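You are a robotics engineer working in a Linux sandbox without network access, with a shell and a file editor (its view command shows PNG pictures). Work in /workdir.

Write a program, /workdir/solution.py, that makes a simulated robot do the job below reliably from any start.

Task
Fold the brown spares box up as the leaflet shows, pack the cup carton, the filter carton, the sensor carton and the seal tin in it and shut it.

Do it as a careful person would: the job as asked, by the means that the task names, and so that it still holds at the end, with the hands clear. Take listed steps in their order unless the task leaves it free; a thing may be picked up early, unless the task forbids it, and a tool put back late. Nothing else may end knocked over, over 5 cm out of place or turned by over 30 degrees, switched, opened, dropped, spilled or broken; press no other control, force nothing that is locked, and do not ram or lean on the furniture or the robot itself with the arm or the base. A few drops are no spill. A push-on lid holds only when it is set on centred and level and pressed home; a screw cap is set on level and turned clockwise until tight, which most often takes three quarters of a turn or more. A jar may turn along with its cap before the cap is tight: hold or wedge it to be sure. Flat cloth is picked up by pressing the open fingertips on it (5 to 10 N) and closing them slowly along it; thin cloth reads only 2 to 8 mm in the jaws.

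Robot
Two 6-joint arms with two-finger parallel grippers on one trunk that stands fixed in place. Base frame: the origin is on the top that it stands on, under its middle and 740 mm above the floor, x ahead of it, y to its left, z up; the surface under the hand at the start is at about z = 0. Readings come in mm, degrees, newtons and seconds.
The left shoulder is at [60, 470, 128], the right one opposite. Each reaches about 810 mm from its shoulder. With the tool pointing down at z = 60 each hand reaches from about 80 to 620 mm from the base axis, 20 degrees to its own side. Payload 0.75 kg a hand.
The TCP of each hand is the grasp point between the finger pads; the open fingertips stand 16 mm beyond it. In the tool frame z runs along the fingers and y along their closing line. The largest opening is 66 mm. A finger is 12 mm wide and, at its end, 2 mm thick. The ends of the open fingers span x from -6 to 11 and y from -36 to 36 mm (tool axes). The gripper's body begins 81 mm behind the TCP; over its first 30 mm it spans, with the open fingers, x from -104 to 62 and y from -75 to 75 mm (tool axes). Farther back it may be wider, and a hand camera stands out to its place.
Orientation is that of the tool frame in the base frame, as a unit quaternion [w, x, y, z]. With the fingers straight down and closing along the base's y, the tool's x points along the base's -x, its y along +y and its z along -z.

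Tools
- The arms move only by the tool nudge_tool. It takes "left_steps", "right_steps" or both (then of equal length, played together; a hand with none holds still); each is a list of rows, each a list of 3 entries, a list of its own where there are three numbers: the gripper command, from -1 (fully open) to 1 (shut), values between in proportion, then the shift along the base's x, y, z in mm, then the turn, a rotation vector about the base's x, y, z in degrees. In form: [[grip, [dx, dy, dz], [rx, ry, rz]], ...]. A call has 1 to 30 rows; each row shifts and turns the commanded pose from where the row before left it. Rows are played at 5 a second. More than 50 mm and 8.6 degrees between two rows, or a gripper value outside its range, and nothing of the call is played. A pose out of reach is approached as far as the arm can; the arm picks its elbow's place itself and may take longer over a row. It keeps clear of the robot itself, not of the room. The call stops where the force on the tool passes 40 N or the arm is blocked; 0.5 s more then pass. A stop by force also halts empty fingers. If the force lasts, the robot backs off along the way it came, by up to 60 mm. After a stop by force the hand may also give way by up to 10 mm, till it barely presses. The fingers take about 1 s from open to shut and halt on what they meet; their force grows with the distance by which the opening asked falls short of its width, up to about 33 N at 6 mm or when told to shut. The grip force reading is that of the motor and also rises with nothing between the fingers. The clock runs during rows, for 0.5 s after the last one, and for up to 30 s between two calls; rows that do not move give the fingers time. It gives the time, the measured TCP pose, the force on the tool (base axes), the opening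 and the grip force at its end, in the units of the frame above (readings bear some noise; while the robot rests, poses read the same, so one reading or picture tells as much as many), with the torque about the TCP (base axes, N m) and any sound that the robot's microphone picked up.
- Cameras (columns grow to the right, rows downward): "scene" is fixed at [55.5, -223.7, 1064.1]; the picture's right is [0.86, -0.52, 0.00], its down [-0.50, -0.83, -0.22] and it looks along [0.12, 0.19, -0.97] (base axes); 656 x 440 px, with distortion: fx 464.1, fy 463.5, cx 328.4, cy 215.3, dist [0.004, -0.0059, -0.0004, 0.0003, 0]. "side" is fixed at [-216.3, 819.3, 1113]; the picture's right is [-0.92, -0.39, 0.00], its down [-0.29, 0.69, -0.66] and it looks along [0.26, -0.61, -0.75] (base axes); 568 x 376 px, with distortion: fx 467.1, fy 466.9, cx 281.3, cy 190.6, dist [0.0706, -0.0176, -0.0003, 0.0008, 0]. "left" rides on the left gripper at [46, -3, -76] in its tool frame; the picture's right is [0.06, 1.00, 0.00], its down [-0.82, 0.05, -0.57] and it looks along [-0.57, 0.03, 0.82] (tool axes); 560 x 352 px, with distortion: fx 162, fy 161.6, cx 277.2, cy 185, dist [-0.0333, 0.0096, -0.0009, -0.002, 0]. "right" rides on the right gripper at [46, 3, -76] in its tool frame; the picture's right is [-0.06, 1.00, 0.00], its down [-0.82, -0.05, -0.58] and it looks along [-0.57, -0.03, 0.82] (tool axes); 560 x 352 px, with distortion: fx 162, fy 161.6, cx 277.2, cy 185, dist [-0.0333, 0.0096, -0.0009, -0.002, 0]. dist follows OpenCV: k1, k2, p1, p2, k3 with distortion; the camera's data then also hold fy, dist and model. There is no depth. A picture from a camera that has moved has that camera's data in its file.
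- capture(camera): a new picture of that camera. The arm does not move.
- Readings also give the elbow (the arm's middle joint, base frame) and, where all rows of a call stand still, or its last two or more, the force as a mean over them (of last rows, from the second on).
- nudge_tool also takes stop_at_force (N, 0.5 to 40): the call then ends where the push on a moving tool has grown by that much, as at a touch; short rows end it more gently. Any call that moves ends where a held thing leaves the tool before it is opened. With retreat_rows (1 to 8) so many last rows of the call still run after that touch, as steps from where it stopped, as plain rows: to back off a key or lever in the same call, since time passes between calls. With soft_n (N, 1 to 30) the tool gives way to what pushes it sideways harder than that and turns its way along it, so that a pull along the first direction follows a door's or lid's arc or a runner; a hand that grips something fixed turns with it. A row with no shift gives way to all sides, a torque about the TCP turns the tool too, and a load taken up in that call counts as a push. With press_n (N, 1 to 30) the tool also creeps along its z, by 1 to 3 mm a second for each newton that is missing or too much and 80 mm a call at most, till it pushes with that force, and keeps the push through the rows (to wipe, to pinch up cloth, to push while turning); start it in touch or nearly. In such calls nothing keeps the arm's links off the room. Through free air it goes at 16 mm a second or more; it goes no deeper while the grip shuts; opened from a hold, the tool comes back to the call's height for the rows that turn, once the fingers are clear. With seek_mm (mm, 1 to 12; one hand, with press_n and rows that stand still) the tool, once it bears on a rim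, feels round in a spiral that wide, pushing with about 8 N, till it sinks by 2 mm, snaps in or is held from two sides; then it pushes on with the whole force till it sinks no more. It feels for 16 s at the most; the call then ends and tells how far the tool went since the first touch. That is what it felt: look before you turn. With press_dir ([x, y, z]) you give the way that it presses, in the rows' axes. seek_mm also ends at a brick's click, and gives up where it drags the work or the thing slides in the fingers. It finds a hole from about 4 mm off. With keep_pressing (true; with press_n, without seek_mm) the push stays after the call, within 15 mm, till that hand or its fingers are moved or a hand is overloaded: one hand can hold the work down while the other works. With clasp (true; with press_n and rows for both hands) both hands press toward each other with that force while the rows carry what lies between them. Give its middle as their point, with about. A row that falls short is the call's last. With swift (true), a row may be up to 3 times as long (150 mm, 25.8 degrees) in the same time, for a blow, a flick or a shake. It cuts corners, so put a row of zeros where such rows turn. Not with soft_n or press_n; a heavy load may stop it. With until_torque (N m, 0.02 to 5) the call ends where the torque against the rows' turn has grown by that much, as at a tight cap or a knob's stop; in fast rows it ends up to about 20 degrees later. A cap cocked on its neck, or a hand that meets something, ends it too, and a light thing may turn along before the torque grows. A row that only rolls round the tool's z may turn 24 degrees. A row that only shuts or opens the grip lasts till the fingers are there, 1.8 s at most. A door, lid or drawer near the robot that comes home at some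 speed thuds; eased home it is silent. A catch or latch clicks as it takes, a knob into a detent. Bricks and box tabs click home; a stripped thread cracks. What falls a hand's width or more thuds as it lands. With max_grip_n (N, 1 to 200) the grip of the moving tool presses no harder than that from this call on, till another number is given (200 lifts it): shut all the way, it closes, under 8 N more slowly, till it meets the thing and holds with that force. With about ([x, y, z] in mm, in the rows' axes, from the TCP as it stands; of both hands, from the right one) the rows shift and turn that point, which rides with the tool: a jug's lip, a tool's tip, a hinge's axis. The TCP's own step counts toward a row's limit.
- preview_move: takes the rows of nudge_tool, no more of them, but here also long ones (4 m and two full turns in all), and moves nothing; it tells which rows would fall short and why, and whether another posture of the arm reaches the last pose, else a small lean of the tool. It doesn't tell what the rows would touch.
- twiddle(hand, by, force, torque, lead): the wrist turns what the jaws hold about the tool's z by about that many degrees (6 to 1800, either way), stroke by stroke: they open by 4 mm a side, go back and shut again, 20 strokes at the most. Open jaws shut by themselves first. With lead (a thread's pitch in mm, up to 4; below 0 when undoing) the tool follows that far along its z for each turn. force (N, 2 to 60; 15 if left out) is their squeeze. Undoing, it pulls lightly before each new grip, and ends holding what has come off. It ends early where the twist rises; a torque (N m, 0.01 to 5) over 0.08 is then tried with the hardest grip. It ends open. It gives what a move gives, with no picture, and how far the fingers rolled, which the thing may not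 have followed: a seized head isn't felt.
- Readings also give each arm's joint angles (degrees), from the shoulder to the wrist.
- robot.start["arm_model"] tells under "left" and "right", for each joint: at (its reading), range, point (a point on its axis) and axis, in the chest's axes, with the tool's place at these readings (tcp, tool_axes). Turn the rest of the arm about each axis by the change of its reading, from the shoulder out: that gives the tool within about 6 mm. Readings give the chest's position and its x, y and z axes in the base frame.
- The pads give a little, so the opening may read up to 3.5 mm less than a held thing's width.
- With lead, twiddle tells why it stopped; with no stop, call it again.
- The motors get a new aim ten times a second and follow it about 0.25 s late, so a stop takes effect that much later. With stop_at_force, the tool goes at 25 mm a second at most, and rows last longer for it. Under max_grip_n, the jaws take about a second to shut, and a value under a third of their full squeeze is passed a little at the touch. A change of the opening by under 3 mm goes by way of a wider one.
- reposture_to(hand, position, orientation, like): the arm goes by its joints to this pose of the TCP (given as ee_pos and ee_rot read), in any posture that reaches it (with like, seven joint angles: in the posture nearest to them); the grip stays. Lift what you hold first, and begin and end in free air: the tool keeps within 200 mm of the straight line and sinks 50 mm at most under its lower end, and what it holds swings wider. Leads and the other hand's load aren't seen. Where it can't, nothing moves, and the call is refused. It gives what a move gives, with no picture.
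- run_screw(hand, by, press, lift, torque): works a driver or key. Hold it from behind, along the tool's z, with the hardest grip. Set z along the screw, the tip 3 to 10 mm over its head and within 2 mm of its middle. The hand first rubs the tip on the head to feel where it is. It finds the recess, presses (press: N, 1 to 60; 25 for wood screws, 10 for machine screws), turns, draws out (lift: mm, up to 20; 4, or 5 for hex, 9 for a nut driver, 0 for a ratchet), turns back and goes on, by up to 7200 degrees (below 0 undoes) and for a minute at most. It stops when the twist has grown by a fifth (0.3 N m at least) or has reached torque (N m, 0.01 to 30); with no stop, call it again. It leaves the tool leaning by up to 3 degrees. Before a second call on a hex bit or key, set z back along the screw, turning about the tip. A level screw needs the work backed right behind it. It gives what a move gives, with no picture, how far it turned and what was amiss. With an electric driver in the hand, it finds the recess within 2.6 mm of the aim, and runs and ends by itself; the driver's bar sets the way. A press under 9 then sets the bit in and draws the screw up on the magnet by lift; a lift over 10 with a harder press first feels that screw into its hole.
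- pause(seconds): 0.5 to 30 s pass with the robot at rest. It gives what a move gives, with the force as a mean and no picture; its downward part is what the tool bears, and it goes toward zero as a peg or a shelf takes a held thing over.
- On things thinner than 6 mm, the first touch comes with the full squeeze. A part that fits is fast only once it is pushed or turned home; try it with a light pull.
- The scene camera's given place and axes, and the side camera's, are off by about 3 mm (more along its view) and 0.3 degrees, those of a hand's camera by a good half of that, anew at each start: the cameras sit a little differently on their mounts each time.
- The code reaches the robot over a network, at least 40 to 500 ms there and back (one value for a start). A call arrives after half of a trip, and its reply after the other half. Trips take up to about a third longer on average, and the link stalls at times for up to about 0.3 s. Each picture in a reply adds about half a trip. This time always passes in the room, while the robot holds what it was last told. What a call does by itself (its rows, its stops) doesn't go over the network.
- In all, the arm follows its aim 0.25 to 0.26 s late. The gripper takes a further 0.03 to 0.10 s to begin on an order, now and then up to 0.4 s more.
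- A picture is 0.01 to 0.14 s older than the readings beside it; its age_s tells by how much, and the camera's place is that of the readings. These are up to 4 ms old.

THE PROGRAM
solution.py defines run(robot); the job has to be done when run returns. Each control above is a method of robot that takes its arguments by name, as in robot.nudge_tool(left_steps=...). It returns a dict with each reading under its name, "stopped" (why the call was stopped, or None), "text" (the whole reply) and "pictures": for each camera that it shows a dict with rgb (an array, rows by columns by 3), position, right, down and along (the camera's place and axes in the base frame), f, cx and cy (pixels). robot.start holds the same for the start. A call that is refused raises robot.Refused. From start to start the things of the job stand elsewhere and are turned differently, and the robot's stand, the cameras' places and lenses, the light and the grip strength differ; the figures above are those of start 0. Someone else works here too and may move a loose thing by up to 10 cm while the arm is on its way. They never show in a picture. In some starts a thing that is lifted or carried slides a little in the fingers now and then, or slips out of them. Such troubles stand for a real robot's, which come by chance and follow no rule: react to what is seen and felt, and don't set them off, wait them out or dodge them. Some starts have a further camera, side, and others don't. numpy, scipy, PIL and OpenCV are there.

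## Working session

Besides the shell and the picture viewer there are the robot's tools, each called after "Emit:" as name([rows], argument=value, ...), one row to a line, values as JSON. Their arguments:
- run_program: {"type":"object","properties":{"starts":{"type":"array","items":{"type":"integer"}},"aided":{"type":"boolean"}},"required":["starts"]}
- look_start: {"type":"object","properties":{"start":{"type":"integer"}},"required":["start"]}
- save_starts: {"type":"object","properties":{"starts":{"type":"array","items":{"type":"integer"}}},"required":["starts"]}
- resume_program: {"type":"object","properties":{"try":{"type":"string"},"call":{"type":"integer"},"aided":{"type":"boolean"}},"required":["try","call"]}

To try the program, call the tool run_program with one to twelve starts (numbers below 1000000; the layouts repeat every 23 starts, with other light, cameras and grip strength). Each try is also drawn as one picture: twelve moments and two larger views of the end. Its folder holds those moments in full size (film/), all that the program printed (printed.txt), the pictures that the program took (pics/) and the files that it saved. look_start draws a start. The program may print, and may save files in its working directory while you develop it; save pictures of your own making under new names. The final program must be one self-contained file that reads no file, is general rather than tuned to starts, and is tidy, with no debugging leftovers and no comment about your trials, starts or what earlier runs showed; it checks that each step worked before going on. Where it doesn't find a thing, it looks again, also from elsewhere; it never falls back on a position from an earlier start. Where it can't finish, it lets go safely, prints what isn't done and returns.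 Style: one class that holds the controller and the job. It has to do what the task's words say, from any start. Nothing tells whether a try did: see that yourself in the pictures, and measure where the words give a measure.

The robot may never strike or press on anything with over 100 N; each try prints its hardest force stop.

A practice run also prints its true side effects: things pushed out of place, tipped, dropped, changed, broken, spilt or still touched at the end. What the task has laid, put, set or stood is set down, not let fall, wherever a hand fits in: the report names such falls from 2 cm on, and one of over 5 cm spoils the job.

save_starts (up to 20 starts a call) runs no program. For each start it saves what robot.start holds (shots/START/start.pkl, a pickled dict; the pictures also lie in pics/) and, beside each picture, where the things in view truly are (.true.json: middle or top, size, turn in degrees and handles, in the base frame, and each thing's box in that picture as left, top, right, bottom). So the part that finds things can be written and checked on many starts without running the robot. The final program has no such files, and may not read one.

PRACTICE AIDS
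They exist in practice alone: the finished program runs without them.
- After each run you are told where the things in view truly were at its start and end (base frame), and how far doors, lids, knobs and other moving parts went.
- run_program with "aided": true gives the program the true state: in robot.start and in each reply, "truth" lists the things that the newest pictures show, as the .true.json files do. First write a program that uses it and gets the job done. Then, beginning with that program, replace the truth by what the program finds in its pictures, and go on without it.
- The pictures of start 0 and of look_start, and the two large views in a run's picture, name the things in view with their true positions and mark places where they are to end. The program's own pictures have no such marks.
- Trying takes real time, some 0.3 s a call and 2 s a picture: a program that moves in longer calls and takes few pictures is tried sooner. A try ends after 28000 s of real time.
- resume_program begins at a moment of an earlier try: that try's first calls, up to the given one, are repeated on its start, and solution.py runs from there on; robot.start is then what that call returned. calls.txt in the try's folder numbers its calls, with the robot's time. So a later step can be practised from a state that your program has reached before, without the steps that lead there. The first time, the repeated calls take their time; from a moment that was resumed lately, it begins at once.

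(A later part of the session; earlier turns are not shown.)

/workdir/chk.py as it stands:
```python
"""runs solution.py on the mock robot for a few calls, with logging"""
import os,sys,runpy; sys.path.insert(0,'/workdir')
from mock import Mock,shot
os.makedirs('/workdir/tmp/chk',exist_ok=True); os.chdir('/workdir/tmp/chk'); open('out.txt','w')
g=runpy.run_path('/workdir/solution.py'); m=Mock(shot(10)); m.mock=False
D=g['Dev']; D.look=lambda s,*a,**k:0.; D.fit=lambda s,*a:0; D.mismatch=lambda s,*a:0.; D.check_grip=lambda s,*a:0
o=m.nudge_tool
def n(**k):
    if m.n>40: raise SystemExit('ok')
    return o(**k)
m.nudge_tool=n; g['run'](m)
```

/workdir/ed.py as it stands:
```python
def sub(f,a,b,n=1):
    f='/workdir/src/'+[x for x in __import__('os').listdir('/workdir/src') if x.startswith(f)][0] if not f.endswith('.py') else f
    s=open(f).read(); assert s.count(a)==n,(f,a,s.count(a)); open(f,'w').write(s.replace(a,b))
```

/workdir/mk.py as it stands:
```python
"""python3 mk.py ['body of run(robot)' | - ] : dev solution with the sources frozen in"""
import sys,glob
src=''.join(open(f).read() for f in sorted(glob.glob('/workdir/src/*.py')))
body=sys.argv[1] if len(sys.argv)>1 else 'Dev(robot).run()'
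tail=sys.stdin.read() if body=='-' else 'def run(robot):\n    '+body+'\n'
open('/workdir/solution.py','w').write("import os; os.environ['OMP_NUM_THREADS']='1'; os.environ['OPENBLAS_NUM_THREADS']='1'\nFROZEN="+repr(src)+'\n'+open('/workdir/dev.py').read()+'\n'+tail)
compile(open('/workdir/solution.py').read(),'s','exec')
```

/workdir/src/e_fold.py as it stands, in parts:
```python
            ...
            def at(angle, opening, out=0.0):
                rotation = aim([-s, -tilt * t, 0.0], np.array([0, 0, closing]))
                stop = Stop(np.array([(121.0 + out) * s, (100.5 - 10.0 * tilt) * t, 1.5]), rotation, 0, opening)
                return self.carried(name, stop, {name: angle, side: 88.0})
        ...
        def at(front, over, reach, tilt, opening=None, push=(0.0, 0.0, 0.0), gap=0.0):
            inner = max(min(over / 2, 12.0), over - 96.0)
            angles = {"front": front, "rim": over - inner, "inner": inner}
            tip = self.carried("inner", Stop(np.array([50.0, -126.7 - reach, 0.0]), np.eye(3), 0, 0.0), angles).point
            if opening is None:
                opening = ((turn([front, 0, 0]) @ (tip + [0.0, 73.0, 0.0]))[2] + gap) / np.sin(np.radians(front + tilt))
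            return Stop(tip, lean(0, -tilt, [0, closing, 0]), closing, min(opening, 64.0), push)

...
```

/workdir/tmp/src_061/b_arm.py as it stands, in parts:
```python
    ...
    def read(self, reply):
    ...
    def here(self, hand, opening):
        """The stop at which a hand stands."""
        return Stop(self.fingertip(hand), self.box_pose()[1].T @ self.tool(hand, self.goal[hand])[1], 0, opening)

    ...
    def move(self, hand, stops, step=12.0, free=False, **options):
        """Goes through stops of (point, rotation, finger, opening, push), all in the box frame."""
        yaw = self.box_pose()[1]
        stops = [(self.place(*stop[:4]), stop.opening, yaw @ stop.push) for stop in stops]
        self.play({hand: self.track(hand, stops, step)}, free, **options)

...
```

```bash
cd /workdir && cat > tmp/e.py <<'EOF'
from ed import sub
sub('e_', '''then strokes and presses them in.
        Where the wall's edge sticks on the pad, the fingers take hold higher up."""''', '''then strokes and presses them in."""''')
sub('e_', '''        if self.width["right"] > 20.0:
            wide = self.width["right"] + 6.0
            self.move("right", [self.here("right", wide)] * 2 + [at(wide, 40.0)] + [at(0.0, 38.0)] * 3 + [at(0.0, 30.0)] * 3, 4.0)
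            self.move("right", [self.here("right", 16.0)] * 2 + [at(16.0, 7.0)] + [at(0.0, 7.0)] * 5, 4.0)
''', '')
EOF
python3 -c "import sys; sys.path.insert(0,'.'); exec(open('tmp/e.py').read())"; diff tmp/src_061/e_fold.py src/e_fold.py && echo same; cat src/g_job.py
```

```text
same

    # ------------------------------------------------------------------ packing

    def spot_spare(self, name):
        """Finds a spare afresh. Gives whether the right hand's camera saw it where it was expected, so that no search was needed."""
        expected = self.spares.pop(name, None)
        if expected and self.find_spare(name, self.capture("right"), expected.middle, 45.0, 0.4):
            return True
        self.park()
        views = [self.capture(camera) for camera in self.fixed]
        self.survey(views)
        for spot, roll in product([(0.0, -230.0), (0.0, -40.0)], (0, 90, -90)):
            stop = Stop(np.array([*spot, 170.0]), self.homeward("right", spot, 10, 0, roll), 0, OPENING)
            if name not in self.spares and self.swept("right", [stop])[1] > 15.0:
                self.travel("right", self.posture("right", stop), OPENING)
                views.append(self.capture("right"))
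                self.survey(views[-1:], [name])
        for least in (0.55, 0.42):
            self.survey(views, {name} - set(self.spares), least)
        if name not in self.spares:
            raise Trouble(f"the {name} is not to be seen")
        return False

    def packing_plan(self, name, side, start, end, tilt, roll):
        """Picks a spare up across its length or width (side 0, 1) with the jaws at one yaw and sets it in its berth at another.
        It passes high enough to clear the wall even if it has slid to the fingertips. One that stands on edge is rolled over
        on the way. A second try grips high, above the rim of the tray."""
        size, source, inside = self.spares[name].size, self.lies(name).mean(0), self.in_box(name)
        deep = size[2] / 2 if roll else 10.5 if self.tries in (1, 2) and not inside else 6.0 + 0.04 * abs(tilt)
        ahead = np.sign(tilt) * np.interp(abs(tilt), [0.0, 38.0, 42.0], [0.0, 3.0, -7.0]) * (not roll)
        hang = deep * np.cos(np.radians(roll)) + size[1] / 2 * abs(np.sin(np.radians(roll)))

        def at(share, height, play=-24.0, back=0.0):
            yaw, leaning = turn([0, 0, start + share * (end - start)]), tilt + share * roll
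            rotation = yaw @ turn([0, leaning, 0]) @ turn([180, 0, 0])
            point = np.array([*(source + share * (BERTHS[name] - source)), height])
            point -= (ahead + 0.27 * share * roll) * yaw[:, 0] + back * rotation[:, 2]
            if share == 0.5:
                point[0] = max(point[0], -10.0)
            return Stop(point, rotation, 0, min(size[side] + play, OPENING))

        low, high, play = TRAY + deep, 90.0 + deep, 14.0 if inside else 20.0
        return [at(0, low, OPENING, 66.0), at(0, low, play, 24.0), at(0, low, play), at(0, low),
                at(0, np.interp(source[1], [-220.0, -150.0], [high - 50.0, high])), at(0.5, high), at(1, high),
                at(1, CARD + hang - 1.0), at(1, CARD + hang - 0.5, 6.0), at(1, high, 6.0)]

    def grips(self, name):
        """The ways, as packing_plan takes them, in which a spare can be taken and set down clear of the walls and the other spares."""
        size, yaw = self.spares[name].size, (self.spares[name].yaw - self.state[SLOT["box"]][2] + 90.0) % 180.0 - 90.0
        flat = size == SPARES[name]
        if size[0] == size[1]:
            yaws = [(1, start, end) for end in (-90, 90, -270, 270, 0, -180, 180) for start in range(-180, 180, 45)]
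        else:
            yaws = [(side, yaw + start + 90 - 90 * side, end + 90 * (size[side] == SPARES[name][0]))
                    for side in ((0,) if not flat else (0, 1) if self.tries == 2 else (1, 0))
                    for start in (0, -180) for end in (0, -180, 180, -360)]
        grips = [(side, start, end + skew, tilt, roll) for skew, tilt in [(0, 0), *product((0, -12, 12), (15, -15, 28, -28, 38, -38, 42, -42))]
                 for side, start, end in yaws for roll in ((0,) if flat else (48, -48)) if abs(end - start) <= 250 and abs(tilt + roll) < 50]

        def room(grip):
            stops = self.packing_plan(name, *grip)
            swept = self.swept("right", stops[2:3])[0] + self.swept("right", stops[8:9])[0]
            tips = [stops[2].point + stops[2].rotation @ [0.0, finger * stops[2].opening / 2, 0.0] for finger in (-1, 1)]
            gaps = [-cv2.pointPolygonTest(np.float32(self.lies(other)), tuple(tip[:2]), True) - 8.0
                    for other in self.spares if other != name for tip in tips]
            return min(gaps + [self.off_shapes(balls, [{}]) + slack for balls, slack in zip(swept, (1.0, 7.0))]) if len(swept) == 2 else -np.inf

        rooms = list(map(room, grips))
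        return [grip for grip, room in zip(grips, rooms) if room > min(max(rooms) - 4.0, 0.0)]

    def in_box(self, name):
        return bool((np.abs(self.lies(name).mean(0)) < [96.0, 71.0]).all())

    def stowed(self, name):
        """Whether a spare lies in the box clear of the lid, the wings, the flap and the berths of those that are still to come."""
        low, high = self.lies(name).min(0), self.lies(name).max(0)
        gaps = [(np.maximum(low - BERTHS[other], BERTHS[other] - high) - np.array(SPARES[other][:2]) / 2).max() - 4.0
                for other in SPARES if other != name and other not in self.packed]
        lying = self.spares[name].size[2] < (45.0 if self.tries > 2 else 25.0)
        return lying and min(*gaps, *(low + [79.0, 54.0]), *([79.0, 61.0] - high)) > -1.5 * self.tries

    def pack(self, name):
        """Takes a spare from where it lies and sets it down in its berth in the box."""
        self.withdraw("left", 20.0)
        if name not in self.spares:
            self.spot_spare(name)
        for _ in range(5):
            if self.tries > 1 and self.stowed(name):
                self.packed.add(name)
                return
            grip = self.choose("right", {grip: self.packing_plan(name, *grip) for grip in self.grips(name)}, (), ())[0]
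            self.let_go("right")
            self.travel("right", self.posture("right", self.packing_plan(name, *grip)[0], True), OPENING)
            before, expected = self.spares[name], self.spot_spare(name)
            now = self.spares[name]
            stops = self.packing_plan(name, grip[0], grip[1] + (now.yaw - before.yaw + 90.0) % 180.0 - 90.0, *grip[2:])
            if expected and now.size == before.size and np.linalg.norm(now.middle - before.middle) < 15.0 and self.close_in(name, stops):
                break
        else:
            raise Trouble(f"the {name} is not where it was seen")
        self.carry(name, stops, now.size[grip[0]])
        self.look("right")
        self.spot_spare(name)
        if not self.stowed(name):
            raise Trouble(f"the {name} does not lie in its place")
        self.packed.add(name)

    def close_in(self, name, stops):
        """Brings the open fingers just above a spare and gives whether it is still there. If it is not, takes them back up."""
        middle = self.spares[name].middle
        self.move("right", stops[1:2], 12.0, True)
        if self.tries or self.find_spare(name, self.capture("right"), middle, 45.0, 0.3) and np.linalg.norm(self.spares[name].middle - middle) < 10.0:
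            return True
        self.move("right", stops[:1], 12.0, True)
        return False

    def lower(self, stop):
        """Lowers a held spare to a stop in stages, and no farther once it bears on the floor. Gives by how much the hand stays above."""
        for height in (32.0, 24.0, 16.0, 8.0, 0.0):
            before = self.fingertip("right")[2]
            self.move("right", [stop._replace(point=stop.point + [0.0, 0.0, height])], 10.0 if height > 30.0 else 4.0, again=0)
            if before - self.fingertip("right")[2] < 3.0:
                return height + 6.0
        return 0.0

    def carry(self, name, stops, width):
        """Takes a spare of this width along the stops of a packing plan, from just above it, and sets it down in its berth."""
        self.move("right", stops[2:3], 6.0, True)
        self.move("right", stops[3:4] * 5, max_grip_n=22)
        del self.spares[name]
        self.check_grip("right", name, width)
        self.way_down["right"] = stops[5:2:-1]
        self.move("right", stops[4:7], 14.0, again=0)
        self.check_grip("right", name, width)
        self.way_down["right"] = stops[6:8]
        if self.look("right") > 20.0:
            self.move("right", stops[6:7], 14.0, again=0)
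        height = self.lower(stops[7])
        self.way_down.clear()
        self.move("right", [stops[8]._replace(point=stops[8].point + [0.0, 0.0, height])] * 3, max_grip_n=200)
        self.move("right", stops[9:], 12.0, True)
        self.move("right", [stops[9]._replace(opening=OPENING)])
        origin, yaw = self.box_pose()
        self.spares[name] = Spare((origin + yaw @ [*BERTHS[name], 0.0])[:2], self.state[SLOT["box"]][2], SPARES[name])

    # ------------------------------------------------------------------ the job

    def back_off(self):
        """Sets down what is lifted, opens both hands and takes them clear of the box."""
        for hand in HANDS:
            with suppress(Trouble, self.robot.Refused):
                self.set_down(hand)
        for hand in HANDS:
            with suppress(Trouble, self.robot.Refused):
                self.let_go(hand)
                balls = self.balls(hand, self.joints[hand], self.width[hand])
                if self.gripping(hand) or min(self.off_card(balls, self.frames()), balls[0][:, 2].min()) < 25.0:
                    self.release(hand, min(self.width[hand] + 16.0, OPENING) if self.clicks else OPENING)
                self.reposture(hand, self.at_ease(hand))
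        self.park()

    def attempt(self, stage, step, arguments, creases):
        """Carries out a step. Where it goes wrong, backs off, looks at everything afresh and tries again."""
        for self.tries in range(TRIES):
            try:
                if self.tries:
                    self.back_off()
                    self.loosen(box=[10.0, 10.0, 4.0])
                    self.look(doubtful=creases)
                    self.survey([self.capture(name) for name in self.fixed])
                if stage:
                    self.bring_box(self.seat(stage), 10.0 if self.tries else 17.0)
                return step(*arguments)
            except (Trouble, self.robot.Refused) as trouble:
                self.log("TROUBLE", trouble)
                if self.tries == TRIES - 1:
                    raise Trouble(str(trouble)) from trouble

    def steps(self):
        """The job in its order: what is to be done, where the box has to be, the method, and the creases that it bends."""
        for hand in HANDS:
            yield "calibrate a hand", None, self.calibrate, (hand,), []
        for sign in "+-":
            yield "fold a side up", "flat", self.fold_side, (sign,), ["side" + sign]
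        for end, sign in product(("back", "front"), "+-"):
            yield f"fold a {end} ear in", "flat", self.fold_ear, (end, sign), [f"{end} ear{sign}"]
        yield "fold and lock the front wall", "flat", self.fold_front, (), ["front", "rim", "inner"]
        yield "raise the back wall", "lid", self.raise_back, (), ["back", "lid", "flap"]
        yield "square the back wall", "lid", self.square_back, (), ["back", "lid"]
        for sign in "-+":
            yield "fold a wing in", None, self.fold_wing, (sign,), ["back", "lid", "wing" + sign]
        yield "fold the flap", "lid", self.fold_flap, (), ["back", "lid", "flap"]
        for name in SPARES:
            yield f"pack the {name}", "lid", self.pack, (name,), ["back"]
        yield "shut the lid", "lid", self.shut, (), ["back", "lid", "flap"]

    def run(self):
        undone = list(self.steps())
        try:
            self.begin()
            while undone:
                self.attempt(*undone[0][1:])
                undone.pop(0)
        except (Trouble, self.robot.Refused) as trouble:
            print(f"Stopped, because {trouble}. Not done: {'; '.join(step[0] for step in undone)}.")
        try:
            self.back_off()
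        except (Trouble, self.robot.Refused) as trouble:
            print(f"The hands could not be taken clear: {trouble}.")


def run(robot):
    BoxJob(robot).run()
```

```bash
cd /workdir && rm -rf tmp/src_067 && cp -r src tmp/src_067 && python3 mk.py && python3 chk.py
```

```text
ok
```

Emit:
run_program(starts=[197,198,199,200,201,202,203,204,205,206,207,208], aided=true)

```text
start 197: the program ran to its end; ended at 1104 s after 532 calls; force stops 0; side effects: none; picture: runs/067_start197/film.png
truly, at the start (base frame, mm): brown spares box middle [168.0, 62.0, 2.0], turned 8.0 degrees; cup carton middle [159.0, -270.0, 15.0], turned 87.0 degrees; brown spares box inside top [168.0, 64.0, 3.0], turned 8.0 degrees; filter carton middle [169.0, -183.0, 14.0], turned 78.0 degrees; sensor carton middle [244.0, -280.0, 14.0], turned 80.0 degrees; seal tin middle [255.0, -194.0, 14.0], turned 83.0 degrees; spares tray middle [207.0, -232.0, 6.0], turned 83.0 degrees; brown spares box right lid wing middle [249.0, 265.0, 2.0], turned to 0.0 degrees (shut 90.0, open 0.0); brown spares box inner wall middle [190.0, -87.0, 2.0], turned to 0.0 degrees (shut 90.0, open 0.0); leaflet middle [483.0, 123.0, 133.0], turned -105.0 degrees; brown spares box lid flap middle [128.0, 331.0, 2.0], turned to 0.0 degrees (shut 90.0, open 0.0); brown spares box wall top middle [186.0, -60.0, 2.0], turned to -0.0 degrees (shut 90.0, open 0.0); brown spares box right back ear middle [273.0, 174.0, 2.0], turned to 0.0 degrees (shut 90.0, open 0.0); brown spares box right front ear middle [301.0, -17.0, 2.0], turned to -0.0 degrees (shut 90.0, open 0.0); brown spares box lid middle [141.0, 246.0, 2.0], turned to 0.0 degrees (shut 90.0, open 0.0); brown spares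 box front wall middle [182.0, -33.0, 2.0], turned to -0.0 degrees (shut 90.0, open 0.0)
truly, at the end (base frame, mm): brown spares box middle [187.0, -8.0, 2.0], turned 4.0 degrees; brown spares box inside top [187.0, -6.0, 3.0], turned 4.0 degrees; leaflet middle [483.0, 123.0, 133.0], turned -105.0 degrees; spares tray middle [207.0, -228.0, 6.0], turned 83.0 degrees; brown spares box right back ear middle [252.0, 65.0, 26.0], turned to 89.4 degrees (shut 90.0, open 0.0); brown spares box wall top middle [192.0, -76.0, 50.0], turned to 81.4 degrees (shut 90.0, open 0.0); brown spares box front wall middle [192.0, -79.0, 26.0], turned to 89.5 degrees (shut 90.0, open 0.0); brown spares box inner wall middle [192.0, -72.0, 27.0], turned to 97.7 degrees (shut 90.0, open 0.0); brown spares box lid flap middle [191.0, -68.0, 25.0], turned to 85.3 degrees (shut 90.0, open 0.0); brown spares box back wall middle [182.0, 65.0, 26.0], turned to 87.5 degrees (shut 90.0, open 0.0)
truly, parts that move: brown spares box right lid wing turns from 90 (shut) to 0 (open) degrees: 0 at the start, 0 to 167.6 on the way, 98.4 at the end; brown spares box inner wall turns from 90 (shut) to 0 (open) degrees: 0 at the start, 0 to 108.8 on the way, 97.7 at the end; brown spares box lid flap turns from 90 (shut) to 0 (open) degrees: 0 at the start, -21.5 to 120.9 on the way, 85.3 at the end; brown spares box wall top turns from 90 (shut) to 0 (open) degrees: -0 at the start, -0.2 to 98.6 on the way, 81.4 at the end; brown spares box right back ear turns from 90 (shut) to 0 (open) degrees: 0 at the start, -13.7 to 138.2 on the way, 89.4 at the end; brown spares box right front ear turns from 90 (shut) to 0 (open) degrees: -0 at the start, -13.7 to 136.7 on the way, 89.6 at the end; brown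 spares box lid turns from 90 (shut) to 0 (open) degrees: 0 at the start, -0.2 to 94.5 on the way, 94.4 at the end; brown spares box front wall turns from 90 (shut) to 0 (open) degrees: -0 at the start, -0.9 to 90.7 on the way, 89.5 at the end

start 198: the program ran to its end; ended at 1148 s after 547 calls; force stops 0; side effects: none; picture: runs/067_start198/film.png
truly, at the start (base frame, mm): brown spares box middle [185.0, 80.0, 2.0], turned -10.0 degrees; cup carton middle [184.0, -250.0, 15.0], turned -166.0 degrees; brown spares box inside top [185.0, 82.0, 3.0], turned -10.0 degrees; filter carton middle [98.0, -265.0, 14.0], turned -175.0 degrees; sensor carton middle [169.0, -166.0, 14.0], turned -173.0 degrees; seal tin middle [83.0, -180.0, 14.0], turned -170.0 degrees; brown spares box lid flap middle [234.0, 348.0, 2.0], turned to 0.0 degrees (shut 90.0, open 0.0); brown spares box right lid wing middle [327.0, 247.0, 2.0], turned to 0.0 degrees (shut 90.0, open 0.0); brown spares box lid middle [218.0, 263.0, 2.0], turned to 0.0 degrees (shut 90.0, open 0.0); leaflet middle [491.0, 154.0, 133.0], turned -75.0 degrees; spares tray middle [134.0, -215.0, 6.0], turned -170.0 degrees; brown spares box right back ear middle [321.0, 152.0, 2.0], turned to 0.0 degrees (shut 90.0, open 0.0); brown spares box left lid wing middle [111.0, 286.0, 2.0], turned to 0.0 degrees (shut 90.0, open 0.0); brown spares box back wall middle [202.0, 174.0, 2.0], turned to -0.0 degrees (shut 90.0, open 0.0); brown spares box right front ear middle [286.0, -37.0, 2.0], turned to -0.0 degrees (shut 90.0, open 0.0)
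truly, at the end (base frame, mm): brown spares box middle [187.0, -14.0, 2.0], turned 3.0 degrees; brown spares box inside top [187.0, -12.0, 3.0], turned 3.0 degrees; leaflet middle [491.0, 154.0, 133.0], turned -75.0 degrees; spares tray middle [134.0, -215.0, 6.0], turned -170.0 degrees; brown spares box wall top middle [191.0, -82.0, 50.0], turned to 82.0 degrees (shut 90.0, open 0.0); brown spares box front wall middle [191.0, -86.0, 26.0], turned to 89.5 degrees (shut 90.0, open 0.0); brown spares box inner wall middle [191.0, -78.0, 27.0], turned to 97.1 degrees (shut 90.0, open 0.0); brown spares box lid flap middle [190.0, -74.0, 30.0], turned to 87.1 degrees (shut 90.0, open 0.0); brown spares box back wall middle [183.0, 59.0, 26.0], turned to 87.4 degrees (shut 90.0, open 0.0)
truly, parts that move: brown spares box lid flap turns from 90 (shut) to 0 (open) degrees: 0 at the start, -25.3 to 129.7 on the way, 87.1 at the end; brown spares box right lid wing turns from 90 (shut) to 0 (open) degrees: 0 at the start, -0.5 to 163.1 on the way, 94 at the end; brown spares box lid turns from 90 (shut) to 0 (open) degrees: 0 at the start, -0.2 to 93.1 on the way, 92.5 at the end; brown spares box right back ear turns from 90 (shut) to 0 (open) degrees: 0 at the start, -13.3 to 138.6 on the way, 89.4 at the end; brown spares box left lid wing turns from 90 (shut) to 0 (open) degrees: 0 at the start, 0 to 165.6 on the way, 96.4 at the end; brown spares box back wall turns from 90 (shut) to 0 (open) degrees: -0 at the start, -1.7 to 90.5 on the way, 87.4 at the end; brown spares box right front ear turns from 90 (shut) to 0 (open) degrees: -0 at the start, -13.4 to 137.7 on the way, 89.6 at the end; brown spares box right side turns from 90 (shut) to 0 (open) degrees: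 0 at the start, 0 to 140.9 on the way, 90 at the end

start 199: the program ran to its end; ended at 1042 s after 544 calls; force stops 0; side effects: none; picture: runs/067_start199/film.png
truly, at the start (base frame, mm): brown spares box middle [172.0, -143.0, 2.0], turned 146.0 degrees; cup carton middle [268.0, 191.0, 15.0], turned -168.0 degrees; brown spares box inside top [171.0, -145.0, 3.0], turned 146.0 degrees; filter carton middle [182.0, 178.0, 14.0], turned -177.0 degrees; sensor carton middle [256.0, 275.0, 14.0], turned -175.0 degrees; seal tin middle [170.0, 264.0, 14.0], turned -172.0 degrees; brown spares box inner wall middle [257.0, -20.0, 2.0], turned to 0.0 degrees (shut 90.0, open 0.0); brown spares box wall top middle [241.0, -42.0, 2.0], turned to -0.0 degrees (shut 90.0, open 0.0); brown spares box front wall middle [226.0, -64.0, 2.0], turned to -0.0 degrees (shut 90.0, open 0.0); brown spares box left front ear middle [326.0, -131.0, 2.0], turned to -0.0 degrees (shut 90.0, open 0.0); brown spares box right front ear middle [127.0, 5.0, 2.0], turned to -0.0 degrees (shut 90.0, open 0.0); brown spares box left side middle [271.0, -212.0, 2.0], turned to 0.0 degrees (shut 90.0, open 0.0); brown spares box right side middle [72.0, -75.0, 2.0], turned to 0.0 degrees (shut 90.0, open 0.0); spares tray middle [219.0, 228.0, 6.0], turned -172.0 degrees; brown spares box back wall middle [118.0, -222.0, 2.0], turned to -0.0 degrees (shut 90.0, open 0.0); brown spares box left back ear middle [217.0, -290.0, 2.0], turned to 0.0 degrees (shut 90.0, open 0.0)
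truly, at the end (base frame, mm): brown spares box middle [197.0, 7.0, 2.0], turned 176.0 degrees; brown spares box inside top [197.0, 5.0, 3.0], turned 176.0 degrees; spares tray middle [219.0, 228.0, 6.0], turned -172.0 degrees; brown spares box wall top middle [201.0, 75.0, 50.0], turned to 81.5 degrees (shut 90.0, open 0.0); brown spares box front wall middle [202.0, 78.0, 26.0], turned to 89.5 degrees (shut 90.0, open 0.0); brown spares box inner wall middle [201.0, 71.0, 27.0], turned to 97.6 degrees (shut 90.0, open 0.0); brown spares box lid flap middle [201.0, 67.0, 29.0], turned to 86.7 degrees (shut 90.0, open 0.0); brown spares box back wall middle [192.0, -66.0, 26.0], turned to 87.4 degrees (shut 90.0, open 0.0); brown spares box left lid wing middle [286.0, -3.0, 31.0], turned to 96.0 degrees (shut 90.0, open 0.0)
truly, parts that move: brown spares box inner wall turns from 90 (shut) to 0 (open) degrees: 0 at the start, 0 to 109.1 on the way, 97.6 at the end; brown spares box wall top turns from 90 (shut) to 0 (open) degrees: -0 at the start, -0.1 to 98.7 on the way, 81.5 at the end; brown spares box front wall turns from 90 (shut) to 0 (open) degrees: -0 at the start, -0.1 to 90.7 on the way, 89.5 at the end; brown spares box left front ear turns from 90 (shut) to 0 (open) degrees: -0 at the start, -16.4 to 137.6 on the way, 89.6 at the end; brown spares box right front ear turns from 90 (shut) to 0 (open) degrees: -0 at the start, -18.5 to 137.9 on the way, 89.8 at the end; brown spares box left side turns from 90 (shut) to 0 (open) degrees: 0 at the start, -0.2 to 142 on the way, 89.5 at the end; brown spares box right side turns from 90 (shut) to 0 (open) degrees: 0 at the start, -0.1 to 142.7 on the way, 89.5 at the end; brown spares box back wall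 turns from 90 (shut) to 0 (open) degrees: -0 at the start, -1.2 to 90.6 on the way, 87.4 at the end

start 200: the program ran to its end; ended at 1075 s after 559 calls; force stops 0; side effects: none; picture: runs/067_start200/film.png
truly, at the start (base frame, mm): brown spares box middle [210.0, 67.0, 2.0], turned 4.0 degrees; cup carton middle [157.0, -241.0, 15.0], turned 29.0 degrees; brown spares box inside top [210.0, 69.0, 3.0], turned 4.0 degrees; filter carton middle [235.0, -203.0, 14.0], turned 20.0 degrees; sensor carton middle [193.0, -318.0, 14.0], turned 22.0 degrees; seal tin middle [272.0, -282.0, 14.0], turned 25.0 degrees; brown spares box right front ear middle [337.0, -22.0, 2.0], turned to -0.0 degrees (shut 90.0, open 0.0); brown spares box front wall middle [217.0, -29.0, 2.0], turned to -0.0 degrees (shut 90.0, open 0.0); brown spares box right side middle [330.0, 75.0, 2.0], turned to 0.0 degrees (shut 90.0, open 0.0); brown spares box wall top middle [219.0, -56.0, 2.0], turned to -0.0 degrees (shut 90.0, open 0.0); brown spares box inner wall middle [221.0, -83.0, 2.0], turned to 0.0 degrees (shut 90.0, open 0.0); leaflet middle [492.0, 79.0, 133.0], turned -90.0 degrees; brown spares box right back ear middle [323.0, 170.0, 2.0], turned to 0.0 degrees (shut 90.0, open 0.0); brown spares box back wall middle [203.0, 162.0, 2.0], turned to -0.0 degrees (shut 90.0, open 0.0); brown spares box left front ear middle [97.0, -39.0, 2.0], turned to -0.0 degrees (shut 90.0, open 0.0); brown spares box left side middle [89.0, 58.0, 2.0], turned to 0.0 degrees (shut 90.0, open 0.0)
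truly, at the end (base frame, mm): brown spares box middle [197.0, -1.0, 2.0], turned 4.0 degrees; brown spares box inside top [197.0, 1.0, 3.0], turned 4.0 degrees; spares tray middle [214.0, -262.0, 6.0], turned 25.0 degrees; leaflet middle [492.0, 79.0, 133.0], turned -90.0 degrees; brown spares box right back ear middle [262.0, 72.0, 26.0], turned to 89.4 degrees (shut 90.0, open 0.0); brown spares box wall top middle [201.0, -69.0, 50.0], turned to 83.6 degrees (shut 90.0, open 0.0); brown spares box front wall middle [201.0, -72.0, 26.0], turned to 89.4 degrees (shut 90.0, open 0.0); brown spares box inner wall middle [201.0, -65.0, 27.0], turned to 95.4 degrees (shut 90.0, open 0.0); brown spares box back wall middle [192.0, 72.0, 26.0], turned to 87.5 degrees (shut 90.0, open 0.0); brown spares box lid flap middle [201.0, -61.0, 26.0], turned to 85.6 degrees (shut 90.0, open 0.0); brown spares box right lid wing middle [286.0, 10.0, 30.0], turned to 96.3 degrees (shut 90.0, open 0.0)
truly, parts that move: brown spares box right front ear turns from 90 (shut) to 0 (open) degrees: -0 at the start, -16.3 to 135.5 on the way, 89.6 at the end; brown spares box front wall turns from 90 (shut) to 0 (open) degrees: -0 at the start, -0 to 90.7 on the way, 89.4 at the end; brown spares box right side turns from 90 (shut) to 0 (open) degrees: 0 at the start, -0.1 to 141.9 on the way, 89.7 at the end; brown spares box wall top turns from 90 (shut) to 0 (open) degrees: -0 at the start, -0.1 to 98.5 on the way, 83.6 at the end; brown spares box inner wall turns from 90 (shut) to 0 (open) degrees: 0 at the start, 0 to 108.9 on the way, 95.4 at the end; brown spares box right back ear turns from 90 (shut) to 0 (open) degrees: 0 at the start, -16.3 to 138.5 on the way, 89.4 at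 the end; brown spares box back wall turns from 90 (shut) to 0 (open) degrees: -0 at the start, -1.2 to 90.6 on the way, 87.5 at the end; brown spares box left front ear turns from 90 (shut) to 0 (open) degrees: -0 at the start, -18.7 to 137.3 on the way, 89.6 at the end

start 201: the program ran to its end; ended at 1251 s after 548 calls; force stops 0; side effects: none; picture: runs/067_start201/film.png
truly, at the start (base frame, mm): brown spares box middle [198.0, 61.0, 2.0], turned -3.0 degrees; cup carton middle [175.0, -285.0, 15.0], turned 80.0 degrees; brown spares box inside top [199.0, 63.0, 3.0], turned -3.0 degrees; filter carton middle [196.0, -201.0, 14.0], turned 71.0 degrees; sensor carton middle [258.0, -306.0, 14.0], turned 73.0 degrees; seal tin middle [280.0, -222.0, 14.0], turned 76.0 degrees; spares tray middle [228.0, -254.0, 6.0], turned 76.0 degrees; leaflet middle [464.0, 181.0, 133.0], turned -82.0 degrees; brown spares box lid flap middle [214.0, 333.0, 2.0], turned to 0.0 degrees (shut 90.0, open 0.0); brown spares box right lid wing middle [319.0, 243.0, 2.0], turned to 0.0 degrees (shut 90.0, open 0.0); brown spares box lid middle [209.0, 247.0, 2.0], turned to 0.0 degrees (shut 90.0, open 0.0); brown spares box right back ear middle [324.0, 149.0, 2.0], turned to 0.0 degrees (shut 90.0, open 0.0)
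truly, at the end (base frame, mm): brown spares box middle [192.0, -11.0, 2.0], turned 4.0 degrees; brown spares box inside top [192.0, -9.0, 3.0], turned 4.0 degrees; leaflet middle [464.0, 181.0, 133.0], turned -82.0 degrees; spares tray middle [228.0, -250.0, 6.0], turned 75.0 degrees; brown spares box wall top middle [197.0, -79.0, 50.0], turned to 81.4 degrees (shut 90.0, open 0.0); brown spares box right back ear middle [257.0, 63.0, 26.0], turned to 89.4 degrees (shut 90.0, open 0.0); brown spares box front wall middle [197.0, -82.0, 26.0], turned to 89.5 degrees (shut 90.0, open 0.0); brown spares box inner wall middle [197.0, -75.0, 27.0], turned to 97.6 degrees (shut 90.0, open 0.0); brown spares box lid flap middle [196.0, -71.0, 30.0], turned to 87.0 degrees (shut 90.0, open 0.0); brown spares box back wall middle [187.0, 62.0, 26.0], turned to 87.4 degrees (shut 90.0, open 0.0)
truly, parts that move: brown spares box lid flap turns from 90 (shut) to 0 (open) degrees: 0 at the start, -26 to 129.1 on the way, 87 at the end; brown spares box right lid wing turns from 90 (shut) to 0 (open) degrees: 0 at the start, 0 to 166.9 on the way, 97.4 at the end; brown spares box lid turns from 90 (shut) to 0 (open) degrees: 0 at the start, -0.2 to 93.5 on the way, 92.6 at the end; brown spares box right back ear turns from 90 (shut) to 0 (open) degrees: 0 at the start, -25.1 to 136.2 on the way, 89.4 at the end; brown spares box right front ear turns from 90 (shut) to 0 (open) degrees: -0 at the start, -25.2 to 137.6 on the way, 89.6 at the end; brown spares box inner wall turns from 90 (shut) to 0 (open) degrees: 0 at the start, 0 to 108.3 on the way, 97.6 at the end; brown spares box back wall turns from 90 (shut) to 0 (open) degrees: -0 at the start, -1.9 to 90.6 on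 the way, 87.4 at the end; brown spares box left lid wing turns from 90 (shut) to 0 (open) degrees: 0 at the start, 0 to 166.1 on the way, 96.8 at the end

start 202: the program ran to its end; ended at 1092 s after 548 calls; force stops 0; side effects: none; picture: runs/067_start202/film.png
truly, at the start (base frame, mm): brown spares box middle [179.0, 113.0, 2.0], turned 17.0 degrees; cup carton middle [257.0, -282.0, 15.0], turned -168.0 degrees; brown spares box inside top [179.0, 115.0, 3.0], turned 17.0 degrees; filter carton middle [171.0, -295.0, 14.0], turned -177.0 degrees; sensor carton middle [246.0, -198.0, 14.0], turned -175.0 degrees; seal tin middle [160.0, -208.0, 14.0], turned -172.0 degrees; brown spares box right lid wing middle [228.0, 327.0, 2.0], turned to 0.0 degrees (shut 90.0, open 0.0); brown spares box right back ear middle [266.0, 240.0, 2.0], turned to 0.0 degrees (shut 90.0, open 0.0); spares tray middle [209.0, -245.0, 6.0], turned -172.0 degrees; brown spares box lid flap middle [99.0, 373.0, 2.0], turned to 0.0 degrees (shut 90.0, open 0.0); leaflet middle [476.0, 113.0, 133.0], turned -99.0 degrees; brown spares box lid middle [124.0, 291.0, 2.0], turned to 0.0 degrees (shut 90.0, open 0.0); brown spares box right side middle [295.0, 149.0, 2.0], turned to 0.0 degrees (shut 90.0, open 0.0); brown spares box back wall middle [151.0, 205.0, 2.0], turned to -0.0 degrees (shut 90.0, open 0.0); brown spares box inner wall middle [224.0, -30.0, 2.0], turned to 0.0 degrees (shut 90.0, open 0.0); brown spares box wall top middle [216.0, -4.0, 2.0], turned to -0.0 degrees (shut 90.0, open 0.0)
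truly, at the end (base frame, mm): brown spares box middle [188.0, -9.0, 2.0], turned 3.0 degrees; brown spares box inside top [188.0, -8.0, 3.0], turned 3.0 degrees; leaflet middle [476.0, 113.0, 133.0], turned -99.0 degrees; spares tray middle [209.0, -245.0, 6.0], turned -172.0 degrees; brown spares box right back ear middle [253.0, 63.0, 26.0], turned to 89.4 degrees (shut 90.0, open 0.0); brown spares box wall top middle [192.0, -78.0, 50.0], turned to 80.5 degrees (shut 90.0, open 0.0); brown spares box front wall middle [192.0, -81.0, 26.0], turned to 89.5 degrees (shut 90.0, open 0.0); brown spares box inner wall middle [192.0, -74.0, 27.0], turned to 98.5 degrees (shut 90.0, open 0.0); brown spares box lid flap middle [191.0, -69.0, 28.0], turned to 86.5 degrees (shut 90.0, open 0.0); brown spares box back wall middle [184.0, 63.0, 26.0], turned to 87.4 degrees (shut 90.0, open 0.0)
truly, parts that move: brown spares box right lid wing turns from 90 (shut) to 0 (open) degrees: 0 at the start, -0.2 to 164.9 on the way, 95.9 at the end; brown spares box right back ear turns from 90 (shut) to 0 (open) degrees: 0 at the start, -18 to 139 on the way, 89.4 at the end; brown spares box lid flap turns from 90 (shut) to 0 (open) degrees: 0 at the start, -22.4 to 125.6 on the way, 86.5 at the end; brown spares box lid turns from 90 (shut) to 0 (open) degrees: 0 at the start, -0.2 to 93.3 on the way, 93.2 at the end; brown spares box right side turns from 90 (shut) to 0 (open) degrees: 0 at the start, 0 to 142.6 on the way, 89.7 at the end; brown spares box back wall turns from 90 (shut) to 0 (open) degrees: -0 at the start, -1.2 to 90.5 on the way, 87.4 at the end; brown spares box inner wall turns from 90 (shut) to 0 (open) degrees: 0 at the start, 0 to 108.7 on the way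, 98.5 at the end; brown spares box wall top turns from 90 (shut) to 0 (open) degrees: -0 at the start, -0.1 to 98.6 on the way, 80.5 at the end

start 203: the program ran to its end; ended at 1132 s after 536 calls; force stops 0; side effects: none; picture: runs/067_start203/film.png
truly, at the start (base frame, mm): brown spares box middle [146.0, -144.0, 2.0], turned -165.0 degrees; cup carton middle [134.0, 312.0, 15.0], turned -42.0 degrees; brown spares box inside top [146.0, -146.0, 3.0], turned -165.0 degrees; filter carton middle [195.0, 250.0, 14.0], turned -51.0 degrees; sensor carton middle [72.0, 254.0, 14.0], turned -49.0 degrees; seal tin middle [132.0, 190.0, 14.0], turned -46.0 degrees; brown spares box lid flap middle [217.0, -407.0, 2.0], turned to 0.0 degrees (shut 90.0, open 0.0); brown spares box left lid wing middle [301.0, -298.0, 2.0], turned to 0.0 degrees (shut 90.0, open 0.0); brown spares box lid middle [194.0, -324.0, 2.0], turned to 0.0 degrees (shut 90.0, open 0.0); brown spares box left back ear middle [287.0, -205.0, 2.0], turned to 0.0 degrees (shut 90.0, open 0.0); spares tray middle [132.0, 252.0, 6.0], turned -46.0 degrees; brown spares box back wall middle [171.0, -237.0, 2.0], turned to -0.0 degrees (shut 90.0, open 0.0); brown spares box right lid wing middle [89.0, -355.0, 2.0], turned to 0.0 degrees (shut 90.0, open 0.0); brown spares box left side middle [262.0, -113.0, 2.0], turned to 0.0 degrees (shut 90.0, open 0.0); brown spares box right back ear middle [54.0, -267.0, 2.0], turned to 0.0 degrees (shut 90.0, open 0.0)
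truly, at the end (base frame, mm): brown spares box inside top [186.0, 5.0, 3.0], turned 177.0 degrees; spares tray middle [132.0, 252.0, 6.0], turned -46.0 degrees; brown spares box wall top middle [189.0, 76.0, 50.0], turned to 85.4 degrees (shut 90.0, open 0.0); brown spares box front wall middle [190.0, 79.0, 26.0], turned to 89.4 degrees (shut 90.0, open 0.0); brown spares box back wall middle [183.0, -65.0, 26.0], turned to 87.4 degrees (shut 90.0, open 0.0); brown spares box inner wall middle [189.0, 72.0, 26.0], turned to 93.8 degrees (shut 90.0, open 0.0); brown spares box lid flap middle [189.0, 67.0, 30.0], turned to 86.9 degrees (shut 90.0, open 0.0)
truly, parts that move: brown spares box lid flap turns from 90 (shut) to 0 (open) degrees: 0 at the start, -22.3 to 121 on the way, 86.9 at the end; brown spares box left lid wing turns from 90 (shut) to 0 (open) degrees: 0 at the start, 0 to 163.6 on the way, 97.5 at the end; brown spares box lid turns from 90 (shut) to 0 (open) degrees: 0 at the start, -0.2 to 92.7 on the way, 92.7 at the end; brown spares box left back ear turns from 90 (shut) to 0 (open) degrees: 0 at the start, -16.7 to 137.9 on the way, 89.5 at the end; brown spares box back wall turns from 90 (shut) to 0 (open) degrees: -0 at the start, -1.1 to 90.6 on the way, 87.4 at the end; brown spares box right lid wing turns from 90 (shut) to 0 (open) degrees: 0 at the start, 0 to 165.6 on the way, 98.8 at the end; brown spares box left side turns from 90 (shut) to 0 (open) degrees: 0 at the start, -0.1 to 142 on the way, 89.6 at the end; brown spares box right back ear turns from 90 (shut) to 0 (open) degrees: 0 at the start, -15 to 138.4 on the way, 90 at the end

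start 204: the program ran to its end; ended at 1168 s after 517 calls; force stops 0; side effects: none; picture: runs/067_start204/film.png
truly, at the start (base frame, mm): brown spares box middle [135.0, 146.0, 2.0], turned -3.0 degrees; cup carton middle [259.0, -284.0, 15.0], turned -176.0 degrees; brown spares box inside top [135.0, 148.0, 3.0], turned -3.0 degrees; filter carton middle [172.0, -286.0, 14.0], turned 175.0 degrees; sensor carton middle [259.0, -199.0, 14.0], turned 177.0 degrees; seal tin middle [172.0, -199.0, 14.0], turned -180.0 degrees; brown spares box right front ear middle [250.0, 43.0, 2.0], turned to -0.0 degrees (shut 90.0, open 0.0); brown spares box right side middle [255.0, 141.0, 2.0], turned to 0.0 degrees (shut 90.0, open 0.0); brown spares box inner wall middle [128.0, -3.0, 2.0], turned to 0.0 degrees (shut 90.0, open 0.0); brown spares box wall top middle [129.0, 23.0, 2.0], turned to -0.0 degrees (shut 90.0, open 0.0); brown spares box front wall middle [130.0, 51.0, 2.0], turned to -0.0 degrees (shut 90.0, open 0.0); leaflet middle [494.0, 149.0, 133.0], turned -99.0 degrees; brown spares box right back ear middle [260.0, 236.0, 2.0], turned to 0.0 degrees (shut 90.0, open 0.0); spares tray middle [216.0, -241.0, 6.0], turned -180.0 degrees; brown spares box left front ear middle [10.0, 55.0, 2.0], turned to -0.0 degrees (shut 90.0, open 0.0); brown spares box back wall middle [139.0, 242.0, 2.0], turned to -0.0 degrees (shut 90.0, open 0.0)
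truly, at the end (base frame, mm): brown spares box middle [191.0, 2.0, 2.0], turned -1.0 degrees; brown spares box inside top [191.0, 4.0, 3.0], turned -1.0 degrees; leaflet middle [494.0, 149.0, 133.0], turned -99.0 degrees; spares tray middle [216.0, -241.0, 6.0], turned -180.0 degrees; brown spares box wall top middle [190.0, -66.0, 50.0], turned to 82.7 degrees (shut 90.0, open 0.0); brown spares box back wall middle [193.0, 75.0, 26.0], turned to 87.4 degrees (shut 90.0, open 0.0); brown spares box front wall middle [190.0, -69.0, 26.0], turned to 89.4 degrees (shut 90.0, open 0.0); brown spares box inner wall middle [190.0, -62.0, 27.0], turned to 96.3 degrees (shut 90.0, open 0.0); brown spares box lid flap middle [190.0, -58.0, 30.0], turned to 87.0 degrees (shut 90.0, open 0.0)
truly, parts that move: brown spares box right front ear turns from 90 (shut) to 0 (open) degrees: -0 at the start, -18.2 to 138.3 on the way, 89.6 at the end; brown spares box right side turns from 90 (shut) to 0 (open) degrees: 0 at the start, -0.2 to 142.6 on the way, 90.3 at the end; brown spares box inner wall turns from 90 (shut) to 0 (open) degrees: 0 at the start, 0 to 108.6 on the way, 96.3 at the end; brown spares box wall top turns from 90 (shut) to 0 (open) degrees: -0 at the start, -0.1 to 98.6 on the way, 82.7 at the end; brown spares box front wall turns from 90 (shut) to 0 (open) degrees: -0 at the start, -0 to 90.9 on the way, 89.4 at the end; brown spares box right back ear turns from 90 (shut) to 0 (open) degrees: 0 at the start, -18.2 to 138.7 on the way, 90 at the end; brown spares box left front ear turns from 90 (shut) to 0 (open) degrees: -0 at the start, -19.6 to 137.5 on the way, 89.6 at the end; brown spares box back wall turns from 90 (shut) to 0 (open) degrees: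 -0 at the start, -2.2 to 90.5 on the way, 87.4 at the end

start 205: the program ran to its end; ended at 1239 s after 595 calls; force stops 0; side effects: none; picture: runs/067_start205/film.png
truly, at the start (base frame, mm): brown spares box middle [205.0, 77.0, 2.0], turned -1.0 degrees; cup carton middle [273.0, -243.0, 15.0], turned -143.0 degrees; brown spares box inside top [205.0, 78.0, 3.0], turned -1.0 degrees; filter carton middle [200.0, -291.0, 14.0], turned -152.0 degrees; sensor carton middle [227.0, -172.0, 14.0], turned -150.0 degrees; seal tin middle [153.0, -218.0, 14.0], turned -147.0 degrees; brown spares box right lid wing middle [318.0, 264.0, 2.0], turned to 0.0 degrees (shut 90.0, open 0.0); brown spares box lid flap middle [209.0, 349.0, 2.0], turned to 0.0 degrees (shut 90.0, open 0.0); spares tray middle [213.0, -231.0, 6.0], turned -147.0 degrees; leaflet middle [488.0, 150.0, 133.0], turned -77.0 degrees; brown spares box lid middle [208.0, 263.0, 2.0], turned to 0.0 degrees (shut 90.0, open 0.0); brown spares box right back ear middle [327.0, 170.0, 2.0], turned to 0.0 degrees (shut 90.0, open 0.0); brown spares box back wall middle [206.0, 172.0, 2.0], turned to -0.0 degrees (shut 90.0, open 0.0); brown spares box left lid wing middle [97.0, 267.0, 2.0], turned to 0.0 degrees (shut 90.0, open 0.0)
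truly, at the end (base frame, mm): brown spares box middle [189.0, -4.0, 2.0], turned 4.0 degrees; brown spares box inside top [189.0, -2.0, 3.0], turned 4.0 degrees; leaflet middle [488.0, 150.0, 133.0], turned -77.0 degrees; spares tray middle [213.0, -231.0, 6.0], turned -147.0 degrees; brown spares box right back ear middle [254.0, 70.0, 26.0], turned to 89.4 degrees (shut 90.0, open 0.0); brown spares box wall top middle [194.0, -72.0, 50.0], turned to 81.7 degrees (shut 90.0, open 0.0); brown spares box front wall middle [194.0, -75.0, 26.0], turned to 89.5 degrees (shut 90.0, open 0.0); brown spares box inner wall middle [194.0, -68.0, 27.0], turned to 97.4 degrees (shut 90.0, open 0.0); brown spares box lid flap middle [194.0, -64.0, 27.0], turned to 85.8 degrees (shut 90.0, open 0.0); brown spares box back wall middle [184.0, 69.0, 26.0], turned to 87.5 degrees (shut 90.0, open 0.0); brown spares box right lid wing middle [279.0, 7.0, 30.0], turned to 96.9 degrees (shut 90.0, open 0.0)
truly, parts that move: brown spares box right lid wing turns from 90 (shut) to 0 (open) degrees: 0 at the start, 0 to 167.2 on the way, 96.9 at the end; brown spares box lid flap turns from 90 (shut) to 0 (open) degrees: 0 at the start, -16.8 to 121.6 on the way, 85.8 at the end; brown spares box lid turns from 90 (shut) to 0 (open) degrees: 0 at the start, -0.2 to 94.1 on the way, 93.9 at the end; brown spares box right back ear turns from 90 (shut) to 0 (open) degrees: 0 at the start, -16.7 to 138.2 on the way, 89.4 at the end; brown spares box back wall turns from 90 (shut) to 0 (open) degrees: -0 at the start, -1.2 to 90.6 on the way, 87.5 at the end; brown spares box left lid wing turns from 90 (shut) to 0 (open) degrees: 0 at the start, 0 to 162.9 on the way, 96.8 at the end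; brown spares box inner wall turns from 90 (shut) to 0 (open) degrees: 0 at the start, 0 to 106.1 on the way, 97.4 at the end; brown spares box right front ear turns from 90 (shut) to 0 (open) degrees: -0 at the start, -16.8 to 138.2 on the way, 89.6 at the end

start 206: the program ran to its end; ended at 1069 s after 550 calls; force stops 0; side effects: none; picture: runs/067_start206/film.png
truly, at the start (base frame, mm): brown spares box middle [174.0, 99.0, 2.0], turned -21.0 degrees; cup carton middle [139.0, -197.0, 15.0], turned 27.0 degrees; brown spares box inside top [175.0, 101.0, 3.0], turned -21.0 degrees; filter carton middle [219.0, -163.0, 14.0], turned 18.0 degrees; sensor carton middle [171.0, -276.0, 14.0], turned 20.0 degrees; seal tin middle [252.0, -243.0, 14.0], turned 23.0 degrees; brown spares box right side middle [287.0, 56.0, 2.0], turned to 0.0 degrees (shut 90.0, open 0.0); brown spares box right front ear middle [252.0, -35.0, 2.0], turned to -0.0 degrees (shut 90.0, open 0.0); brown spares box right back ear middle [320.0, 146.0, 2.0], turned to 0.0 degrees (shut 90.0, open 0.0); brown spares box front wall middle [140.0, 10.0, 2.0], turned to -0.0 degrees (shut 90.0, open 0.0); leaflet middle [490.0, 124.0, 133.0], turned -85.0 degrees; brown spares box wall top middle [130.0, -16.0, 2.0], turned to -0.0 degrees (shut 90.0, open 0.0); brown spares box inner wall middle [121.0, -41.0, 2.0], turned to 0.0 degrees (shut 90.0, open 0.0); brown spares box back wall middle [208.0, 189.0, 2.0], turned to -0.0 degrees (shut 90.0, open 0.0); brown spares box right lid wing middle [344.0, 237.0, 2.0], turned to 0.0 degrees (shut 90.0, open 0.0); spares tray middle [195.0, -220.0, 6.0], turned 23.0 degrees
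truly, at the end (base frame, mm): brown spares box middle [189.0, -12.0, 2.0], turned 2.0 degrees; brown spares box inside top [189.0, -10.0, 3.0], turned 2.0 degrees; leaflet middle [490.0, 124.0, 133.0], turned -85.0 degrees; spares tray middle [197.0, -227.0, 6.0], turned 23.0 degrees; brown spares box wall top middle [192.0, -80.0, 50.0], turned to 82.9 degrees (shut 90.0, open 0.0); brown spares box right back ear middle [256.0, 59.0, 26.0], turned to 89.5 degrees (shut 90.0, open 0.0); brown spares box front wall middle [192.0, -84.0, 26.0], turned to 89.5 degrees (shut 90.0, open 0.0); brown spares box inner wall middle [192.0, -77.0, 27.0], turned to 96.5 degrees (shut 90.0, open 0.0); brown spares box lid flap middle [192.0, -73.0, 24.0], turned to 85.6 degrees (shut 90.0, open 0.0); brown spares box back wall middle [186.0, 60.0, 26.0], turned to 88.8 degrees (shut 90.0, open 0.0); brown spares box right side middle [286.0, -8.0, 26.0], turned to 89.6 degrees (shut 90.0, open 0.0)
truly, parts that move: brown spares box right side turns from 90 (shut) to 0 (open) degrees: 0 at the start, -0.1 to 142.4 on the way, 89.6 at the end; brown spares box right front ear turns from 90 (shut) to 0 (open) degrees: -0 at the start, -17.7 to 139.1 on the way, 89.6 at the end; brown spares box right back ear turns from 90 (shut) to 0 (open) degrees: 0 at the start, -17.7 to 137.5 on the way, 89.5 at the end; brown spares box front wall turns from 90 (shut) to 0 (open) degrees: -0 at the start, -0.1 to 90.8 on the way, 89.5 at the end; brown spares box wall top turns from 90 (shut) to 0 (open) degrees: -0 at the start, -0.2 to 98.4 on the way, 82.9 at the end; brown spares box inner wall turns from 90 (shut) to 0 (open) degrees: 0 at the start, 0 to 105.7 on the way, 96.5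 at the end; brown spares box back wall turns from 90 (shut) to 0 (open) degrees: -0 at the start, -1.1 to 90.6 on the way, 88.8 at the end; brown spares box right lid wing turns from 90 (shut) to 0 (open) degrees: 0 at the start, -0.2 to 166 on the way, 96.8 at the end

start 207: the program ran to its end; ended at 1257 s after 612 calls; force stops 0; side effects: none; picture: runs/067_start207/film.png
truly, at the start (base frame, mm): brown spares box middle [159.0, 139.0, 2.0], turned 18.0 degrees; cup carton middle [87.0, -313.0, 15.0], turned 79.0 degrees; brown spares box inside top [158.0, 140.0, 3.0], turned 18.0 degrees; filter carton middle [108.0, -228.0, 14.0], turned 70.0 degrees; sensor carton middle [169.0, -335.0, 14.0], turned 72.0 degrees; seal tin middle [192.0, -251.0, 14.0], turned 75.0 degrees; brown spares box right lid wing middle [207.0, 352.0, 2.0], turned to 0.0 degrees (shut 90.0, open 0.0); spares tray middle [139.0, -282.0, 6.0], turned 75.0 degrees; brown spares box right back ear middle [245.0, 266.0, 2.0], turned to 0.0 degrees (shut 90.0, open 0.0); brown spares box right side middle [274.0, 175.0, 2.0], turned to 0.0 degrees (shut 90.0, open 0.0); brown spares box lid flap middle [77.0, 398.0, 2.0], turned to 0.0 degrees (shut 90.0, open 0.0); brown spares box lid middle [103.0, 316.0, 2.0], turned to 0.0 degrees (shut 90.0, open 0.0); brown spares box back wall middle [130.0, 230.0, 2.0], turned to -0.0 degrees (shut 90.0, open 0.0); leaflet middle [486.0, 77.0, 133.0], turned -90.0 degrees
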